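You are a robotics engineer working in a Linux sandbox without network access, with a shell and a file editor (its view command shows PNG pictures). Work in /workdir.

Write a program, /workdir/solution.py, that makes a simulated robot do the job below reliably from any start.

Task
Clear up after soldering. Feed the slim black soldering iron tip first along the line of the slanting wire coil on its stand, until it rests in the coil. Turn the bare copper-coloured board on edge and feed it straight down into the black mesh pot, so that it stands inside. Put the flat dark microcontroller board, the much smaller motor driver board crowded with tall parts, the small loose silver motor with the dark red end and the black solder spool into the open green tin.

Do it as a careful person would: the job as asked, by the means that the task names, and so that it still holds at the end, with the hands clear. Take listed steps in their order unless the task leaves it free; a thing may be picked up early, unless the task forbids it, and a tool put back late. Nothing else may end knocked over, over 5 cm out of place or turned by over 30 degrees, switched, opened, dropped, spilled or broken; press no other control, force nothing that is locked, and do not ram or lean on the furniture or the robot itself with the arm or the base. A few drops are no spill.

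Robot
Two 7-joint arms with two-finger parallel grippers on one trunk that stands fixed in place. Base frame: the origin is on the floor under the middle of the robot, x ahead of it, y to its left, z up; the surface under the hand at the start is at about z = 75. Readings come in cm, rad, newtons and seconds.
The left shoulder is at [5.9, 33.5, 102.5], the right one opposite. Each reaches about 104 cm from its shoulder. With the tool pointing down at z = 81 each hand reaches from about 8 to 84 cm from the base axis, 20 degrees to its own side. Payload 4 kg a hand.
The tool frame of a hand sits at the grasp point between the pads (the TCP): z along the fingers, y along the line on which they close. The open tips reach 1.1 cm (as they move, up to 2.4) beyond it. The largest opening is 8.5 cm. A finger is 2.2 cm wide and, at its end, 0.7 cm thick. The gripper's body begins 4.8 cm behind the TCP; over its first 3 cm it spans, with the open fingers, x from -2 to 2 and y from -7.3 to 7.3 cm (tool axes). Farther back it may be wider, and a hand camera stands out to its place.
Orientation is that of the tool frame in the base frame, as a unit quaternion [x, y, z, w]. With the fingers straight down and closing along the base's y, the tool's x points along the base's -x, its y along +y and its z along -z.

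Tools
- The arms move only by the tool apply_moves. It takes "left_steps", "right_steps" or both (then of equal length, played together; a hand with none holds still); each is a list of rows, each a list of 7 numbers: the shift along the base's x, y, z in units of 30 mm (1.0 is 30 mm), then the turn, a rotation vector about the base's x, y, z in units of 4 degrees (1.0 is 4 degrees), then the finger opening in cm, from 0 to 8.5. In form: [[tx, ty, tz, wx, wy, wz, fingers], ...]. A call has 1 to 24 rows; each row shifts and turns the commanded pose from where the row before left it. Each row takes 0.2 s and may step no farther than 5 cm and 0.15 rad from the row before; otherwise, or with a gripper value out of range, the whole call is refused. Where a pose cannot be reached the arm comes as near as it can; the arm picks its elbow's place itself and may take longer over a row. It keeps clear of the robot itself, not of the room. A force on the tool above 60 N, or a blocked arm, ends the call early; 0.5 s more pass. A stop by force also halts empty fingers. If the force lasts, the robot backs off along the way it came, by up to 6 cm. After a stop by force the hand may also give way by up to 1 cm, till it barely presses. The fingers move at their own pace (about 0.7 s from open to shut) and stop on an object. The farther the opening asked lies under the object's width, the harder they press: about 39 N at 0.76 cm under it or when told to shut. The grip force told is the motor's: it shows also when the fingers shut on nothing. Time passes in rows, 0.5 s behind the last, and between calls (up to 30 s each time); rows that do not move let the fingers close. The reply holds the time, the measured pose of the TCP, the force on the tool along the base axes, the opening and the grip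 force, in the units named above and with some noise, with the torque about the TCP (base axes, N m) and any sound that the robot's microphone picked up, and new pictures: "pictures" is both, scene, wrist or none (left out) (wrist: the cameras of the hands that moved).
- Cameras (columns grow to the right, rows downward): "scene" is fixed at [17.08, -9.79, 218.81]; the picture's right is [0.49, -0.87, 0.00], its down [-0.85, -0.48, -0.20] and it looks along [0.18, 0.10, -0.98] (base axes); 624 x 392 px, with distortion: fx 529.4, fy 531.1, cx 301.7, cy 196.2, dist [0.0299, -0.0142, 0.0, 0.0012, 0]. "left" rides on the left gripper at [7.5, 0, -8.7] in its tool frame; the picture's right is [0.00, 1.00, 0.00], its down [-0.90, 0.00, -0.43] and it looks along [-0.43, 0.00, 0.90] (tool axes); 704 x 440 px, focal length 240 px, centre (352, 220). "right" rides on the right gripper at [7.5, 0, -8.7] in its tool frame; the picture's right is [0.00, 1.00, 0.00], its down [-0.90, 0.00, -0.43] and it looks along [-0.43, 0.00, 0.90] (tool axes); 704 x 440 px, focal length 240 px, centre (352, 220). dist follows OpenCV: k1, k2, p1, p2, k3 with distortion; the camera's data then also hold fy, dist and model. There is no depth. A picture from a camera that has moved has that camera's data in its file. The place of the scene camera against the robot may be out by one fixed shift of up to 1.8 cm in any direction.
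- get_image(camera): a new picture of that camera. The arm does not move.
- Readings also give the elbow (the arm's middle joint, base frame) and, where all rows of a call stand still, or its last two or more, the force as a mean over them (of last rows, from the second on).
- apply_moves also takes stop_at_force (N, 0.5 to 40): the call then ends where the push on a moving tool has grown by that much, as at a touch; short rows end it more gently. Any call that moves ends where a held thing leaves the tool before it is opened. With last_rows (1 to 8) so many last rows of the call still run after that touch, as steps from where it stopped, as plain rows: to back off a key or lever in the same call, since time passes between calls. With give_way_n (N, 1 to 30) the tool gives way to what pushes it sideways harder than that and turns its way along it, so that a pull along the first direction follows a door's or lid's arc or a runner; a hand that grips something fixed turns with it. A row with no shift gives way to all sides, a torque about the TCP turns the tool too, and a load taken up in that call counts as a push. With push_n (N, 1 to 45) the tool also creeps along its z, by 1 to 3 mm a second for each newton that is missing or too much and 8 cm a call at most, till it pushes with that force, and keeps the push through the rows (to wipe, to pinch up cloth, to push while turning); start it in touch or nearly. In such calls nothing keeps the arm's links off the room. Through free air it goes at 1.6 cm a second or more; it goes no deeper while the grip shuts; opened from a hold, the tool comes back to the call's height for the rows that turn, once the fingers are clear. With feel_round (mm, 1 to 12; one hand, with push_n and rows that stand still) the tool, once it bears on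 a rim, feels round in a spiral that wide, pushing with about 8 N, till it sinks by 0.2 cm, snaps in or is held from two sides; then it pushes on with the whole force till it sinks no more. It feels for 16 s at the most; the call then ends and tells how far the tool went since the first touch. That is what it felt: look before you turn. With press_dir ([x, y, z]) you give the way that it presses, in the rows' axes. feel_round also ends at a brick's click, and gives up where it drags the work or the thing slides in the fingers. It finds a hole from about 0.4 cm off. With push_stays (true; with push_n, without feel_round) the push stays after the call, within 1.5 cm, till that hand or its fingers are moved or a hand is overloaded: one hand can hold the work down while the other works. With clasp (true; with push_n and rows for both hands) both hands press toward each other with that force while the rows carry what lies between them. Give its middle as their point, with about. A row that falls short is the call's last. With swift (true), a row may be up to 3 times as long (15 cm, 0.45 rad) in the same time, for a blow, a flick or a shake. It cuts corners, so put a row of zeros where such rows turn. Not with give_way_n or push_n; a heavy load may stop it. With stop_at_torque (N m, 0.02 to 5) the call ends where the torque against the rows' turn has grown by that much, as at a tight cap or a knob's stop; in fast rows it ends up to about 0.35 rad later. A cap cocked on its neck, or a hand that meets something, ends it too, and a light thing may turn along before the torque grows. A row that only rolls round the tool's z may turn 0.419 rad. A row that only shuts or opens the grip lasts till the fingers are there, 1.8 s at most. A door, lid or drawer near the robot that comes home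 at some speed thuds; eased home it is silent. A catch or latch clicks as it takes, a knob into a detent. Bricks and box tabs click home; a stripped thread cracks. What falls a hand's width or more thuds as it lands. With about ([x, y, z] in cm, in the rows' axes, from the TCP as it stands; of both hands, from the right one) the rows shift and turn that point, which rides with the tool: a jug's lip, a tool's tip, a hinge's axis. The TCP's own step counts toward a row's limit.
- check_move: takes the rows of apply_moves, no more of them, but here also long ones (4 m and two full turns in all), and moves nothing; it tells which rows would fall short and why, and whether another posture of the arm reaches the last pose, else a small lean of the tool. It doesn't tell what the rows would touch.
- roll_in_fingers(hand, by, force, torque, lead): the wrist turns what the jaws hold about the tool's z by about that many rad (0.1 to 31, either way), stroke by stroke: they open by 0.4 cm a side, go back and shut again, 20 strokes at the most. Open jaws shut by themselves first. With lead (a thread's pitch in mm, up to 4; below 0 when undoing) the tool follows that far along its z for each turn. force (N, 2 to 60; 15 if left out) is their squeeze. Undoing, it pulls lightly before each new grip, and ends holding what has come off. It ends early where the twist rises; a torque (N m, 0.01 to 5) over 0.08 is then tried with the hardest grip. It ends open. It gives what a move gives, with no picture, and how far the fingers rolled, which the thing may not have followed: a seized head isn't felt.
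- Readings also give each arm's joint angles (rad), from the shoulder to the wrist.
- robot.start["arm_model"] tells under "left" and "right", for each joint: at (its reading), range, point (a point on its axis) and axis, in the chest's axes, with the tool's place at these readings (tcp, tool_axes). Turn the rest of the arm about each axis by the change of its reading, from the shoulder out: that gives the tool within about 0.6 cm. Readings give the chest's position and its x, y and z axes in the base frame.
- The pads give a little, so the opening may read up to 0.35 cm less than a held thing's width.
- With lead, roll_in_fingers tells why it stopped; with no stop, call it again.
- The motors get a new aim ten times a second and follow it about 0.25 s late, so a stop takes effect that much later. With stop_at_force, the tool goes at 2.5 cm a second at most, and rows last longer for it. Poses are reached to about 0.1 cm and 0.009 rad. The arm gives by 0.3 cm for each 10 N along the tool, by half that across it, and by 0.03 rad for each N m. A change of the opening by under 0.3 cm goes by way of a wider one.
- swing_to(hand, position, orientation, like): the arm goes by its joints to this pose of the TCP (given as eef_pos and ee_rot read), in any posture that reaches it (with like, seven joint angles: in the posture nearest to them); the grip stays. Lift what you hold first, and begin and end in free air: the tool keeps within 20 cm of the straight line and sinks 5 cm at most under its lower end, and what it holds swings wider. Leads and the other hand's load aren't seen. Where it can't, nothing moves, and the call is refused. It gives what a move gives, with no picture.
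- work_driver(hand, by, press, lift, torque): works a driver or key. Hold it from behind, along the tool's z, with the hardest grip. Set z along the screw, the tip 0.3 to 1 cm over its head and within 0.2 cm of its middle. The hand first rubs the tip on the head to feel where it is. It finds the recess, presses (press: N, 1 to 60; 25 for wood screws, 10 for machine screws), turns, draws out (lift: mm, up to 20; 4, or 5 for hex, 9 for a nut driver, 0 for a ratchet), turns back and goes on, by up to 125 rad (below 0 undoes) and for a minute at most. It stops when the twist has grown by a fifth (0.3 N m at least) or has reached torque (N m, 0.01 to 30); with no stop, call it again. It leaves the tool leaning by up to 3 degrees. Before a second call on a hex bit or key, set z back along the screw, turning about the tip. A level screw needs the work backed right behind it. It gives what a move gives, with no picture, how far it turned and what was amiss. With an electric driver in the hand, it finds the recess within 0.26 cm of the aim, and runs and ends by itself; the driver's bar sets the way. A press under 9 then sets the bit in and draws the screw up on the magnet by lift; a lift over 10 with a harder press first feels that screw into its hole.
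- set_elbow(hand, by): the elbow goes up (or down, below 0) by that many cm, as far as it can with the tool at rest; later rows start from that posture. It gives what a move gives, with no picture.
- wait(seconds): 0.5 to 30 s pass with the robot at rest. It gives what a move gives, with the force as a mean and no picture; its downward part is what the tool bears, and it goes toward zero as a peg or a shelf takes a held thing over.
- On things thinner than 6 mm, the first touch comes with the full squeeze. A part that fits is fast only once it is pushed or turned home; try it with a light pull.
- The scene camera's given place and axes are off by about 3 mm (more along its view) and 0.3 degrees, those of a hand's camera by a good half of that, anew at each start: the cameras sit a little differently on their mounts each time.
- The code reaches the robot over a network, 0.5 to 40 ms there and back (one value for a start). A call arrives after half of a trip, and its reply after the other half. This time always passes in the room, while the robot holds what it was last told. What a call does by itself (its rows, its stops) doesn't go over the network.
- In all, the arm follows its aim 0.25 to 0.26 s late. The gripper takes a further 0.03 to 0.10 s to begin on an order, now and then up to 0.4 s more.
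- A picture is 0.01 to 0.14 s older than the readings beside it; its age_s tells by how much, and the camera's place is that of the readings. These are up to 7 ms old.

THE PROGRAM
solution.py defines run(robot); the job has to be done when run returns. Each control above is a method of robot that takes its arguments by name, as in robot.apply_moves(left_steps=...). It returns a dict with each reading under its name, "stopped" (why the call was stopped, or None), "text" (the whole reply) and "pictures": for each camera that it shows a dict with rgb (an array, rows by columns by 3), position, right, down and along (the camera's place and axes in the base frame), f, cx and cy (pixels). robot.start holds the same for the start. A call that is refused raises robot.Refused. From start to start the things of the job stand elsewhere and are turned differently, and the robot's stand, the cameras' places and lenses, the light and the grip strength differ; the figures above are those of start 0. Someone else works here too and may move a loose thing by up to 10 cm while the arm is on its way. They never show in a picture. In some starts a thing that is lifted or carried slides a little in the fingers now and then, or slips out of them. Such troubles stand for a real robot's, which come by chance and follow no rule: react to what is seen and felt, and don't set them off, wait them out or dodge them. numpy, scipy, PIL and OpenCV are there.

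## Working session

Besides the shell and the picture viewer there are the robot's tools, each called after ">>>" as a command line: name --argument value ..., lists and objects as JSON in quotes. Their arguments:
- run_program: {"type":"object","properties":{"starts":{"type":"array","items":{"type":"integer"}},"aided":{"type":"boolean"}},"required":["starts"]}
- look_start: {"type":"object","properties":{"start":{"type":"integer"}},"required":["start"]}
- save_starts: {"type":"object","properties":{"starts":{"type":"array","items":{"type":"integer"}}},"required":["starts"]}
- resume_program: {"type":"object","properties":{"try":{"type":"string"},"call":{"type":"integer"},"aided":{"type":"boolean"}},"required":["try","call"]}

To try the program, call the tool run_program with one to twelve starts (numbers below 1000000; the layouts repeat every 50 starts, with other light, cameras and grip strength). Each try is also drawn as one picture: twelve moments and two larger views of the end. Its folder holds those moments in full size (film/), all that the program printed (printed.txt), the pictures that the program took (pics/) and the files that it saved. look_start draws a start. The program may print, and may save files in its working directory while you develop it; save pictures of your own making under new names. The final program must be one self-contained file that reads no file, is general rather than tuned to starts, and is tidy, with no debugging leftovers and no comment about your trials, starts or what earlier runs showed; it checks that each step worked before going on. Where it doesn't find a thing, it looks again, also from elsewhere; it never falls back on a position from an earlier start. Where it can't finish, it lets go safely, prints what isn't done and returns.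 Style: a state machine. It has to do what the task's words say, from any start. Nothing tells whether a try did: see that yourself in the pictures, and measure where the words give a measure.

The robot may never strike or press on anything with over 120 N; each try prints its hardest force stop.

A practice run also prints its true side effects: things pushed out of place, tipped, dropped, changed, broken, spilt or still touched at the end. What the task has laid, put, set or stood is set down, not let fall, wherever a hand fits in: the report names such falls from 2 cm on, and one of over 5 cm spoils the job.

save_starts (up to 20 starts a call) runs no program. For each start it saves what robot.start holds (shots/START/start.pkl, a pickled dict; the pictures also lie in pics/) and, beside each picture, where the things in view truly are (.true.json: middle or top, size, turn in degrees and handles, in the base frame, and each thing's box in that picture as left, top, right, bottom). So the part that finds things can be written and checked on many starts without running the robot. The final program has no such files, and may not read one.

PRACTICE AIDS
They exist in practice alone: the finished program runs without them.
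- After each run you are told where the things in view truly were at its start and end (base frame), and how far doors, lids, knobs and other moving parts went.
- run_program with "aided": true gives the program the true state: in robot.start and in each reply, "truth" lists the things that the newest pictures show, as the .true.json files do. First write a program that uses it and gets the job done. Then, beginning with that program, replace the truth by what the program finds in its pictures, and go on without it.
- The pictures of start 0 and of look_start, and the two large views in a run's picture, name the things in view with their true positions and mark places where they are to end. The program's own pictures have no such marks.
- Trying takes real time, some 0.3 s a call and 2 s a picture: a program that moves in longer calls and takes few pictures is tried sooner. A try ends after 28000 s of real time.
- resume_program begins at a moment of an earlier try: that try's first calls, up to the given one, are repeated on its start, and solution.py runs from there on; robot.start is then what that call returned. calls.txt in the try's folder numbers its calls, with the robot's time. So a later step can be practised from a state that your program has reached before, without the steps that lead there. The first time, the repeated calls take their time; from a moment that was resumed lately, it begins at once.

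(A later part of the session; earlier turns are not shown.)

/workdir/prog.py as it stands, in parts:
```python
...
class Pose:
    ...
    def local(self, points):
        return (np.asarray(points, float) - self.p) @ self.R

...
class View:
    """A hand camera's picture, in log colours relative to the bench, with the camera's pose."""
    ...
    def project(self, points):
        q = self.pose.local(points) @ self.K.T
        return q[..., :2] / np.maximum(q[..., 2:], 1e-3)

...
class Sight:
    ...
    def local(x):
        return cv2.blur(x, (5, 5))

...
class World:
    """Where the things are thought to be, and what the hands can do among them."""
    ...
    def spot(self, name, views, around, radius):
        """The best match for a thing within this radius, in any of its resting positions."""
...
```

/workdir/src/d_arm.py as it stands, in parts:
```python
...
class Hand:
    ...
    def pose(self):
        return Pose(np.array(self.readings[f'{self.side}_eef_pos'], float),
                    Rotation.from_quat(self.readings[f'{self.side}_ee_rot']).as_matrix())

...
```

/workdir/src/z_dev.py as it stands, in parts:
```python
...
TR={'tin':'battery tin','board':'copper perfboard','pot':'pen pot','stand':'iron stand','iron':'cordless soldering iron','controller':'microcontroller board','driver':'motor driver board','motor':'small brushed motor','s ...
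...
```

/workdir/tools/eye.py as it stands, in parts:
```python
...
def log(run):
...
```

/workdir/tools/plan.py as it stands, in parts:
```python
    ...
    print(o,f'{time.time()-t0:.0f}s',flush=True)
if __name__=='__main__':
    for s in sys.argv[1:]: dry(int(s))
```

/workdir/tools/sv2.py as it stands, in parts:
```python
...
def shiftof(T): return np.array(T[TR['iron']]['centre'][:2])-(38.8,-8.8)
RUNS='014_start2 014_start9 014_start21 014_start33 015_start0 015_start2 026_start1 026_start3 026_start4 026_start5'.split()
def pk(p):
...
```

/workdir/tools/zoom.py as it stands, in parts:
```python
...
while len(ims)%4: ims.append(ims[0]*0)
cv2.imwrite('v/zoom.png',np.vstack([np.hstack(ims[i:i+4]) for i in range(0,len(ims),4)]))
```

>>> run_program --starts '[82,132,182]' --aided true

```text
start 82: the program ran to its end; ended at 301 s after 194 calls; force stops 0; side effects: driver board is still touched; picture: runs/032_start82/film.png
truly, at the start (base frame, cm): cordless soldering iron middle [38.8, -3.8, 75.6], turned -90.0 degrees; iron stand coil top [57.0, -1.0, 76.2], turned -90.0 degrees; copper perfboard middle [38.6, -35.7, 75.1], turned -93.0 degrees; pen pot top [52.4, -31.1, 75.4], turned 79.0 degrees; microcontroller board middle [50.9, -12.1, 75.7], turned 133.0 degrees; battery tin top [45.4, 34.3, 75.4], turned 140.0 degrees; motor driver board middle [44.4, 8.4, 76.4], turned 27.0 degrees; small brushed motor middle [37.7, 20.4, 76.2], turned -71.0 degrees; solder spool middle [52.2, 52.1, 76.7], turned -98.0 degrees; pen pot middle [52.4, -31.1, 79.9], turned 79.0 degrees; battery tin middle [45.4, 34.3, 77.5], turned 140.0 degrees; transmitter power switch middle [74.6, 18.9, 81.0], slid to 0.0 (shut 0.0, open 0.8);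 iron stand middle [57.0, -3.0, 78.2], turned -90.0 degrees; data cable middle [67.6, -11.2, 75.3]; earphone splitter middle [66.6, 37.4, 75.3], turned 165.0 degrees; round data plug middle [74.2, 13.2, 77.1], turned -14.0 degrees
truly, at the end (base frame, cm): cordless soldering iron middle [38.8, -3.8, 75.6], turned -90.0 degrees; iron stand coil top [57.0, -1.0, 76.2], turned -90.0 degrees; copper perfboard middle [38.6, -35.7, 75.1], turned -93.0 degrees; pen pot top [52.4, -31.1, 75.4], turned 79.0 degrees; microcontroller board middle [51.0, -12.2, 75.7], turned 133.0 degrees; motor driver board middle [48.6, -10.2, 77.9], turned -143.0 degrees; small brushed motor middle [37.7, 20.4, 76.2], turned -71.0 degrees; solder spool middle [52.2, 52.1, 76.7], turned -98.0 degrees; iron stand middle [57.0, -3.0, 78.2], turned -90.0 degrees; data cable middle [67.6, -11.2, 75.3]; iron power switch middle [35.8, -3.0, 75.3], slid to 0.0 (shut 0.0, open 0.6); pen pot middle [52.4, -31.1, 79.9], turned 79.0 degrees; usb plug middle [72.3, -6.2, 75.4], turned 17.0 degrees; bench brush middle [70.0, -41.0, 76.4], turned -80.0 degrees; round data plug middle [74.2, 13.2, 77.1], turned -14.0 degrees; battery pack middle [85.0, -19.5, 76.4], turned -26.0 degrees
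truly, parts that move: transmitter power switch slides from 0 (shut) to 8 (open) mm: 0 at the start, 0 to 0 on the way, 0 at the end; front left motor turns from 0 (shut) to 360 (open) degrees: 0 at the start, 0 to 0 on the way, 0 at the end; front right motor turns from 0 (shut) to 360 (open) degrees: -0 at the start, -0 to -0 on the way, -0 at the end; throttle stick turns from -24 (shut) to 24 (open) degrees: -24 at the start, -24 to -24 on the way, -24 at the end; pitch stick turns from 0 (shut) to 24 (open) degrees: 0 at the start, 0 to 0 on the way, 0 at the end; roll gimbal turns from 0 (shut) to 24 (open) degrees: -0 at the start, -0 to -0 on the way, -0 at the end; kitchen scale tare button slides from 0 (shut) to 2 (open) mm: -0 at the start, -0 to -0 on the way, -0 at the end; sprung minus contact slides from 0 (shut) to 5 (open) mm: -0 at the start, -0 to -0 on the way, -0 at the end
   [113] HELD driver off [-0.14  0.1   0.03] -0.0 w 4.0 z 81.3
   [118] 187.2 left stopped in row 9 (left hand): the force on the tool changed  p[54.21, 11.95, 77.47] F[0.3, -0.4, 0.7] w4.0
   TRUTH motor driver board [53.8, 11.9, 76.4] -> [55.5, 11.9, 80.8] 90.0 94
   TRUTH motor driver board [55.5, 11.9, 80.8] -> [53.2, 17.1, 76.4] 3.0 0
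   TRUTH motor driver board [53.3, 17.1, 76.4] -> [54.3, 11.9, 80.6] -90.0 35
   TRUTH motor driver board [54.3, 11.9, 80.6] -> [55.2, 11.8, 80.4] -90.0 81
   TRUTH motor driver board [55.2, 11.8, 80.4] -> [57.1, 13.8, 76.4] -114.0 0
   TRUTH motor driver board [57.1, 13.9, 76.4] -> [55.2, 11.8, 80.3] -90.0 86
   TRUTH motor driver board [55.2, 11.8, 80.3] -> [58.4, 14.7, 76.4] 177.0 0
   TRUTH motor driver board [58.3, 14.8, 76.4] -> [55.5, 12.0, 80.2] 149.0 79
   TRUTH motor driver board [55.5, 12.0, 80.2] -> [54.4, 15.4, 80.7] 150.0 79
   TRUTH motor driver board [48.7, -10.3, 86.3] -> [48.8, -10.2, 80.8] -143.0 14
   TRUTH motor driver board [48.8, -10.2, 80.8] -> [48.6, -10.1, 81.0] -143.0 14
   TRUTH motor driver board [48.6, -10.1, 81.0] -> [48.6, -10.2, 77.9] -143.0 14
   [194] 300.8 left stopped in row 9 (left hand): the force on the tool changed  p[50.6, -12.32, 78.56] F[-0.6, -1.0, 0.6] w7.44

start 132: the program ran to its end; ended at 603 s after 395 calls; force stops 0; side effects: mcu board was dropped, not set down; microcontroller board was let fall 5 cm into its place; motor driver board was let fall 4 cm into its place; picture: runs/032_start132/film.png
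truly, at the start (base frame, cm): cordless soldering iron middle [38.8, -3.8, 75.6], turned -90.0 degrees; iron stand coil top [57.0, -1.0, 76.2], turned -90.0 degrees; copper perfboard middle [38.6, -35.7, 75.1], turned -93.0 degrees; pen pot top [52.4, -31.1, 75.4], turned 79.0 degrees; microcontroller board middle [50.9, -12.1, 75.7], turned 133.0 degrees; battery tin top [45.4, 34.3, 75.4], turned 140.0 degrees; motor driver board middle [44.4, 8.4, 76.4], turned 27.0 degrees; small brushed motor middle [37.7, 20.4, 76.2], turned -71.0 degrees; solder spool middle [52.2, 52.1, 76.7], turned -98.0 degrees; battery tin middle [45.4, 34.3, 77.5], turned 140.0 degrees; pen pot middle [52.4, -31.1, 79.9], turned 79.0 degrees; iron stand middle [57.0, -3.0, 78.2], turned -90.0 degrees; clockwise propeller middle [84.1, 38.4, 98.0], turned -90.0 degrees; anticlockwise propeller middle [63.9, 63.5, 98.0], turned -90.0 degrees; front left motor middle [63.9, 63.5, 94.8], turned to 0.0 degrees (shut 0.0, open 360.0); round data plug middle [74.2, 13.2, 77.1], turned -14.0 degrees
truly, at the end (base frame, cm): cordless soldering iron middle [38.8, -3.8, 75.6], turned -90.0 degrees; iron stand coil top [57.0, -1.0, 76.2], turned -90.0 degrees; copper perfboard middle [38.6, -35.7, 75.1], turned -93.0 degrees; pen pot top [52.4, -31.1, 75.4], turned 79.0 degrees; microcontroller board middle [60.9, 7.4, 76.0], turned 34.0 degrees; battery tin top [45.4, 34.3, 75.4], turned 140.0 degrees; motor driver board middle [58.1, 18.8, 76.4], turned -101.0 degrees; small brushed motor middle [37.9, 20.6, 76.1], turned -90.0 degrees; solder spool middle [63.1, 14.2, 76.2], turned -111.0 degrees; round data plug middle [74.2, 13.2, 77.1], turned -14.0 degrees; iron stand middle [57.0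, -3.0, 78.2], turned -90.0 degrees; pitch stick middle [82.8, 17.5, 82.2], turned to 0.0 degrees (shut 0.0, open 24.0); usb plug middle [72.3, -6.2, 75.4], turned 17.0 degrees; roll gimbal middle [82.8, 17.5, 79.8], turned to -0.0 degrees (shut 0.0, open 24.0); radio transmitter middle [82.8, 22.7, 77.9], turned -14.0 degrees; data cable middle [67.6, -11.2, 75.3]
truly, parts that move: front left motor turns from 0 (shut) to 360 (open) degrees: 0 at the start, 0 to 0 on the way, 0 at the end; pitch stick turns from 0 (shut) to 24 (open) degrees: 0 at the start, 0 to 0 on the way, 0 at the end; roll gimbal turns from 0 (shut) to 24 (open) degrees: -0 at the start, -0 to -0 on the way, -0 at the end; transmitter power switch slides from 0 (shut) to 8 (open) mm: 0 at the start, 0 to 0 on the way, 0 at the end; front right motor turns from 0 (shut) to 360 (open) degrees: -0 at the start, -0 to -0 on the way, -0 at the end; yaw trim slider slides from -8 (shut) to 8 (open) mm: -0 at the start, -0 to -0 on the way, -0 at the end; roll trim slider slides from -8 (shut) to 8 (open) mm: -0 at the start, -0 to -0 on the way, -0 at the end; throttle stick turns from -24 (shut) to 24 (open) degrees: -24 at the start, -24 to -24 on the way, -24 at the end
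76.1] -> [55.4, 11.9, 80.4] -113.0 102
   TRUTH small brushed motor [55.4, 11.9, 80.4] -> [52.3, 13.9, 76.1] -126.0 22
   TRUTH small brushed motor [52.2, 13.9, 76.1] -> [55.6, 12.1, 80.4] -112.0 87
   TRUTH small brushed motor [55.6, 12.0, 80.3] -> [55.7, 12.0, 76.3] -113.0 90
   [247] 373.4 left stopped in row 9 (left hand): the force on the tool changed  p[56.13, 11.88, 78.21] F[-0.7, -0.5, 1.6] w6.57
   TRUTH microcontroller board [59.3, 3.4, 77.8] -> [58.9, 4.7, 79.0] 96.0 84
   TRUTH microcontroller board [58.9, 4.7, 79.0] -> [60.9, 6.3, 76.0] 30.0 5
   TRUTH small brushed motor [55.7, 11.9, 76.4] -> [56.2, 12.0, 80.1] -87.0 157
   TRUTH small brushed motor [56.2, 12.0, 80.1] -> [54.6, 12.2, 76.1] -93.0 158
   TRUTH small brushed motor [37.7, 20.5, 84.7] -> [37.8, 20.6, 76.1] -90.0 158
   [266] 406.2 left stopped in row 12 (left hand): the force on the tool changed p[37.76, 20.59, 77.41] F[-0.5, -0.1, -0.3] w2.2
   [281] HELD driver off [-0.06  0.06  0.05] 0.0 w 4.23 z 81.4
   [288] 439.3 left stopped in row 9 (left hand): the force on the tool changed  p[53.92, 11.99, 77.45] F[0.6, 0.2, -0.4] w4.23
   TRUTH motor driver board [53.9, 12.2, 76.4] -> [55.2, 11.9, 80.4] 90.0 81
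   TRUTH motor driver board [55.2, 11.9, 80.4] -> [54.1, 14.0, 76.4] 57.0 0
   TRUTH motor driver board [54.1, 14.0, 76.4] -> [55.4, 11.9, 80.7] 90.0 89
   TRUTH motor driver board [55.4, 12.0, 80.7] -> [56.6, 16.4, 76.4] 164.0 0
   TRUTH motor driver board [56.5, 16.5, 76.4] -> [54.7, 12.0, 80.6] 88.0 39
   TRUTH motor driver board [54.7, 12.0, 80.6] -> [55.5, 11.9, 80.8] 90.0 97
   TRUTH motor driver board [55.5, 11.9, 80.8] -> [58.1, 18.7, 76.4] -101.0 0
   [354] HELD spool off [-0.05 -0.03  0.06] 0.0 w 4.27 z 81.2
   [360] 553.6 left stopped in row 8 (left hand): the force on the tool changed  p[54.49, 11.92, 77.69] F[0.3, 0.6, 0.0] w4.27
   TRUTH solder spool [54.0, 11.9, 76.7] -> [55.0, 11.9, 80.5] -60.0 83
   TRUTH solder spool [55.0, 11.9, 80.5] -> [58.3, 12.7, 76.7] -38.0 0
   TRUTH microcontroller board [60.9, 6.3, 76.0] -> [60.9, 6.4, 76.8] 32.0 23
   [382] 586.0 left stopped in row 9 (left hand): the force on the tool changed  p[58.7, 12.67, 77.99] F[-0.1, 0.0, 1.8] w6.57
   TRUTH microcontroller board [60.9, 6.4, 76.8] -> [60.1, 8.7, 78.3] 31.0 65
   TRUTH microcontroller board [60.1, 8.7, 78.3] -> [60.9, 7.4, 76.0] 34.0 4
   TRUTH solder spool [58.3, 12.7, 76.7] -> [55.2, 12.0, 80.2] -76.0 79
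   TRUTH solder spool [55.2, 12.0, 80.2] -> [63.1, 14.2, 76.2] -111.0 156

start 182: the program ran to its end; ended at 338 s after 226 calls; force stops 0; side effects: mcu board was dropped, not set down; microcontroller board was let fall 7 cm into its place; motor driver board was let fall 4 cm into its place; small brushed motor was let fall 5 cm into its place; picture: runs/032_start182/film.png
truly, at the start (base frame, cm): cordless soldering iron middle [38.8, -3.8, 75.6], turned -90.0 degrees; iron stand coil top [57.0, -1.0, 76.2], turned -90.0 degrees; copper perfboard middle [38.6, -35.7, 75.1], turned -93.0 degrees; pen pot top [52.4, -31.1, 75.4], turned 79.0 degrees; microcontroller board middle [50.9, -12.1, 75.7], turned 133.0 degrees; battery tin top [45.4, 34.3, 75.4], turned 140.0 degrees; motor driver board middle [44.4, 8.4, 76.4], turned 27.0 degrees; small brushed motor middle [37.7, 20.4, 76.2], turned -71.0 degrees; solder spool middle [52.2, 52.1, 76.7], turned -98.0 degrees; battery tin middle [45.4, 34.3, 77.5], turned 140.0 degrees; pen pot middle [52.4, -31.1, 79.9], turned 79.0 degrees; iron stand middle [57.0, -3.0, 78.2], turned -90.0 degrees; round data plug middle [74.2, 13.2, 77.1], turned -14.0 degrees; data cable middle [67.6, -11.2, 75.3]; anticlockwise propeller middle [63.9, 63.5, 98.0], turned -90.0 degrees; pitch stick middle [82.8, 17.5, 82.2], turned to 0.0 degrees (shut 0.0, open 24.0)
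truly, at the end (base frame, cm): cordless soldering iron middle [38.8, -3.8, 75.6], turned -90.0 degrees; iron stand coil top [57.0, -1.0, 76.2], turned -90.0 degrees; copper perfboard middle [38.6, -35.7, 75.1], turned -93.0 degrees; pen pot top [52.4, -31.1, 75.4], turned 79.0 degrees; microcontroller board middle [63.5, 4.4, 75.9], turned 39.0 degrees; battery tin top [45.4, 34.3, 75.4], turned 140.0 degrees; motor driver board middle [59.1, 17.0, 76.4], turned 141.0 degrees; small brushed motor middle [58.2, 13.9, 76.1], turned -103.0 degrees; solder spool middle [52.2, 52.1, 76.7], turned -98.0 degrees; iron stand middle [57.0, -3.0, 78.2], turned -90.0 degrees; radio transmitter middle [82.8, 22.7, 77.9], turned -14.0 degrees; usb plug middle [72.3, -6.2, 75.4], turned 17.0 degrees; battery tin middle [45.4, 34.3, 77.5], turned 140.0 degrees; data cable middle [67.6, -11.2, 75.3]; pen pot middle [52.4, -31.1, 79.9], turned 79.0 degrees; paper tape roll middle [83.6, 44.1, 76.0], turned -90.0 degrees
truly, parts that move: pitch stick turns from 0 (shut) to 24 (open) degrees: 0 at the start, 0 to 0 on the way, 0 at the end; front left motor turns from 0 (shut) to 360 (open) degrees: 0 at the start, 0 to 0 on the way, 0 at the end; roll gimbal turns from 0 (shut) to 24 (open) degrees: -0 at the start, -0 to -0 on the way, -0 at the end; transmitter power switch slides from 0 (shut) to 8 (open) mm: 0 at the start, 0 to 0 on the way, 0 at the end; front right motor turns from 0 (shut) to 360 (open) degrees: -0 at the start, -0 to -0 on the way, -0 at the end; right channel knob turns from 0 (shut) to 270 (open) degrees: 0 at the start, 0 to 0 on the way, 0 at the end; sprung minus contact slides from 0 (shut) to 5 (open) mm: -0 at the start, -0 to -0 on the way, -0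 at the end; kitchen scale tare button slides from 0 (shut) to 2 (open) mm: -0 at the start, -0 to -0 on the way, -0 at the end
   [113] HELD driver off [-0.03 -0.01 -0.05] -0.1 w 4.25 z 81.3
   [118] 186.7 left stopped in row 9 (left hand): the force on the tool changed  p[54.07, 12.02, 77.45] F[0.2, 0.4, 0.3] w4.25
   TRUTH motor driver board [54.0, 12.0, 76.4] -> [55.4, 12.0, 80.8] 89.0 98
   TRUTH motor driver board [55.4, 12.0, 80.8] -> [60.2, 18.3, 76.2] 135.0 92
   [149] HELD controller off [ 0.08 -0.01  0.04] -0.1 w 5.48 z 81.3
   [155] 242.6 left stopped in row 9 (left hand): the force on the tool changed  p[53.81, 11.98, 77.24] F[0.3, -0.6, 0.1] w5.48
   TRUTH microcontroller board [56.0, 12.1, 83.5] -> [63.5, 4.4, 75.9] 39.0 3
   TRUTH small brushed motor [37.7, 20.4, 76.2] -> [41.1, 16.0, 76.1] -61.0 22
   TRUTH small brushed motor [41.1, 16.0, 76.1] -> [42.1, 14.8, 76.1] -59.0 22
   [197] HELD motor off [-0.07  0.03  0.06] 23.0 w 2.14 z 81.5
   [202] 301.5 left stopped in row 9 (left hand): the force on the tool changed  p[53.99, 12.05, 77.52] F[-0.6, -0.5, 0.7] w2.14
   TRUTH small brushed motor [53.9, 12.1, 76.1] -> [55.5, 12.0, 80.8] -68.0 98
   TRUTH small brushed motor [55.5, 12.0, 80.8] -> [58.6, 13.8, 76.1] -95.0 68
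   [224] 335.4 left stopped in row 7 (left hand): the force on the tool changed  p[59.45, 13.72, 79.16] F[0.0, 0.8, 0.8] w6.55
   TRUTH motor driver board [60.2, 18.3, 76.2] -> [59.1, 17.0, 76.4] 141.0 0
   TRUTH small brushed motor [58.5, 13.9, 76.1] -> [58.2, 13.9, 76.1] -103.0 68
   [226] 338.1 left stopped in row 3 (left hand): the held thing left the tool;  p[59.56, 13.67, 81.79] F[0.7, 0.2, 4.5] w0.0
```

```bash
cd /workdir; for s in 82 132 182; do echo == $s; cut -c1-220 runs/032_start$s/trace.txt | sed -e "s/'name': '[a-z ]*', //" ; grep -n "driver" runs/032_start$s/printed.txt | head -3; done
```

```text
== 82
138 driver 0 w 4.26 {'centre': [53.2, 17.1, 76.4], 'size': [4.4, 2.4, 2.7], 'yaw': 3.0, 'tilt': 0, 'foot_top_z': [75.0, 77.7]}
154 driver 1 w 4.3 {'centre': [57.1, 13.8, 76.4], 'size': [4.4, 2.4, 2.7], 'yaw': -114.0, 'tilt': 0, 'foot_top_z': [75.0, 77.7]}
169 driver 2 w 4.3 {'centre': [58.4, 14.7, 76.4], 'size': [4.4, 2.4, 2.7], 'yaw': 177.0, 'tilt': 0, 'foot_top_z': [75.0, 77.7]}
184 driver 3 w 1.97 {'centre': [44.3, 15.8, 86.6], 'size': [4.4, 2.4, 2.7], 'yaw': -152.0, 'tilt': 14, 'foot_top_z': [84.7, 88.5]}
Traceback (most recent call last):
  File "solution.py", line 2135, in run
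    j.pick(h,n,lambda:(g for _,(_,g) in W.picks([h],W.things[n],W.obstacles(without=[n]))),6.3)
    ~~~~~~^^^^^^^^^^^^^^^^^^^^^^^^^^^^^^^^^^^^^^^^^^^^^^^^^^^^^^^^^^^^^^^^^^^^^^^^^^^^^^^^^^^^^
  File "solution.py", line 1621, in pick
    raise Trouble(f'the fingers met something beside the {name}')
<run_path>.Trouble: the fingers met something beside the controller

1:   [113] HELD driver off [-0.14  0.1   0.03] -0.0 w 4.0 z 81.3
3:   TRUTH motor driver board [53.8, 11.9, 76.4] -> [55.5, 11.9, 80.8] 90.0 94
4:   TRUTH motor driver board [55.5, 11.9, 80.8] -> [53.2, 17.1, 76.4] 3.0 0
== 132
134 controller 0 w 5.47 {'centre': [53.5, 8.2, 75.6], 'size': [5.6, 6.9, 1.4], 'yaw': 104.0, 'tilt': 178, 'foot_top_z': [74.8, 76.4]}
150 controller 1 w 5.6 {'centre': [51.4, 12.0, 75.7], 'size': [5.6, 6.9, 1.4], 'yaw': 89.0, 'tilt': 0, 'foot_top_z': [75.0, 76.4]}
165 controller 2 w 5.46 {'centre': [59.3, 3.4, 77.8], 'size': [5.6, 6.9, 1.4], 'yaw': -151.0, 'tilt': 94, 'foot_top_z': [74.9, 80.6]}
214 motor 0 w 2.21 {'centre': [52.9, 12.1, 76.1], 'size': [2.4, 2.7, 2.4], 'yaw': -90.0, 'tilt': 158, 'foot_top_z': [74.5, 77.7]}
229 motor 1 w 2.18 {'centre': [52.3, 13.9, 76.1], 'size': [2.4, 2.7, 2.4], 'yaw': -126.0, 'tilt': 22, 'foot_top_z': [74.5, 77.7]}
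245 motor 2 w 2.18 {'centre': [55.7, 12.0, 76.3], 'size': [2.4, 2.7, 2.4], 'yaw': -113.0, 'tilt': 90, 'foot_top_z': [75.0, 77.7]}
260 motor 3 w 2.19 {'centre': [54.6, 12.2, 76.1], 'size': [2.4, 2.7, 2.4], 'yaw': -93.0, 'tilt': 158, 'foot_top_z': [74.5, 77.7]}
308 driver 0 w 4.27 {'centre': [54.1, 14.0, 76.4], 'size': [4.4, 2.4, 2.7], 'yaw': 57.0, 'tilt': 0, 'foot_top_z': [75.0, 77.7]}
324 driver 1 w 4.26 {'centre': [56.6, 16.4, 76.4], 'size': [4.4, 2.4, 2.7], 'yaw': 164.0, 'tilt': 0, 'foot_top_z': [75.0, 77.7]}
340 driver 2 w 4.24 {'centre': [58.1, 18.7, 76.4], 'size': [4.4, 2.4, 2.7], 'yaw': -101.0, 'tilt': 0, 'foot_top_z': [75.0, 77.7]}
380 spool 0 w 4.28 {'centre': [58.3, 12.7, 76.7], 'size': [4.4, 4.4, 3.4], 'yaw': -38.0, 'tilt': 0, 'foot_top_z': [75.0, 78.4]}
395 spool 1 w 4.32 {'centre': [63.1, 14.2, 76.2], 'size': [4.4, 4.4, 3.4], 'yaw': -111.0, 'tilt': 156, 'foot_top_z': [73.7, 78.7]}
24:   [281] HELD driver off [-0.06  0.06  0.05] 0.0 w 4.23 z 81.4
26:   TRUTH motor driver board [53.9, 12.2, 76.4] -> [55.2, 11.9, 80.4] 90.0 81
27:   TRUTH motor driver board [55.2, 11.9, 80.4] -> [54.1, 14.0, 76.4] 57.0 0
== 182
138 driver 0 w 4.29 {'centre': [60.2, 18.3, 76.2], 'size': [4.4, 2.4, 2.7], 'yaw': 135.0, 'tilt': 92, 'foot_top_z': [74.9, 77.5]}
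175 controller 0 w 5.48 {'centre': [63.5, 4.4, 75.9], 'size': [5.6, 6.9, 1.4], 'yaw': 39.0, 'tilt': 3, 'foot_top_z': [75.0, 76.8]}
222 motor 0 w 2.21 {'centre': [58.6, 13.8, 76.1], 'size': [2.4, 2.7, 2.4], 'yaw': -95.0, 'tilt': 68, 'foot_top_z': [74.5, 77.7]}
Traceback (most recent call last):
  File "solution.py", line 2152, in run
    h.move(h.pose.shifted(6*UP),Pose(np.array([S[0],S[1],z+1]),pointing_down(0,20)),Pose(np.array([S[0],S[1],z]),pointing_down(0,pitch))); h.fingers(8.4)
    ~~~~~~^^^^^^^^^^^^^^^^^^^^^^^^^^^^^^^^^^^^^^^^^^^^^^^^^^^^^^^^^^^^^^^^^^^^^^^^^^^^^^^^^^^^^^^^^^^^^^^^^^^^^^^^^^^^^^^^^^^^^^^^^^^^^^^
  File "solution.py", line 986, in move
    raise Trouble(f'the {self.side} arm fell short')
<run_path>.Trouble: the left arm fell short

1:   [113] HELD driver off [-0.03 -0.01 -0.05] -0.1 w 4.25 z 81.3
3:   TRUTH motor driver board [54.0, 12.0, 76.4] -> [55.4, 12.0, 80.8] 89.0 98
4:   TRUTH motor driver board [55.4, 12.0, 80.8] -> [60.2, 18.3, 76.2] 135.0 92
```

```bash
cd /workdir; cat > tools/odd.py <<'E'
from tools.eye import *
from tools.pp import entry
CASES=[('032_start132',134,'controller'),('032_start132',165,'controller'),('032_start132',214,'motor'),('032_start132',245,'motor'),('032_start182',222,'motor'),('032_start132',395,'spool'),('032_start182',138,'driver'),('026_start5',1523,'motor')]
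def pics(run,n,k=3):
    L=[s for s in log(run) if s['n']<=n][-k:]
    return L,[View(s['pic'],Pose(*s['mount']),s['colour'],s['width']) for s in L]
if __name__=='__main__':
    rows=[]
    for run,n,name in CASES:
        L,V=pics(run,n); t=L[-1]['truth'][TR[name]]; c=np.array(t['centre']); ims=[]
        for s,v in zip(L,V):
            u=v.project(c); k=240/v.pose.local(c)[2]*5; M=np.array([[120/k,0,120-u[0]*120/k],[0,120/k,120-u[1]*120/k]])
            im=cv2.warpAffine((np.clip(s['pic']['rgb']/255.,0,1)**0.6*255).astype(np.uint8)[:,:,::-1],M,(240,240),flags=cv2.INTER_CUBIC)
            cv2.putText(im,f"{s['n']} {name} {t.get('tilt')}",(2,12),0,0.42,(0,255,255)); ims.append(im)
        rows.append(np.hstack(ims)); W=World(); print(name,t.get('tilt'),[(m and (round(m.score,2),m.model.sure,(m.pose.p[:2]-c[:2]).round(2))) for m in [W.spot(name,vs,c,3) for vs in (V[1:],V[-1:])]])
    cv2.imwrite('v/zoom.png',np.vstack([np.hstack(rows[i:i+2]) for i in range(0,len(rows),2)]))
E
python3 -m tools.odd
```

```text
controller 178 [(0.17, 0.36, array([0.07, 0.16])), (0.17, 0.36, array([ 0.15, -0.26]))]
controller 94 [(0.12, 0.36, array([0.16, 0.07])), (0.14, 0.36, array([ 0.22, -0.92]))]
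motor 158 [(0.47, 0.46, array([ 0.06, -0.07])), (0.44, 0.46, array([-0.03, -0.25]))]
motor 90 [(0.26, 0.46, array([0.49, 0.3 ])), (0.26, 0.46, array([0.44, 0.29]))]
motor 68 [(0.56, 0.46, array([0.08, 0.04])), (0.53, 0.46, array([0.08, 0.04]))]
spool 156 [(0.43, 0.55, array([-0.09, -0.29])), (0.35, 0.55, array([-0.09, -0.32]))]
driver 92 [(0.3, 0.46, array([-0.18, -0.36])), (0.34, 0.46, array([-0.23, -0.44]))]
motor 90 [(0.3, 0.46, array([0.79, 0.15])), (0.3, 0.46, array([ 0.79, -0.19]))]
```

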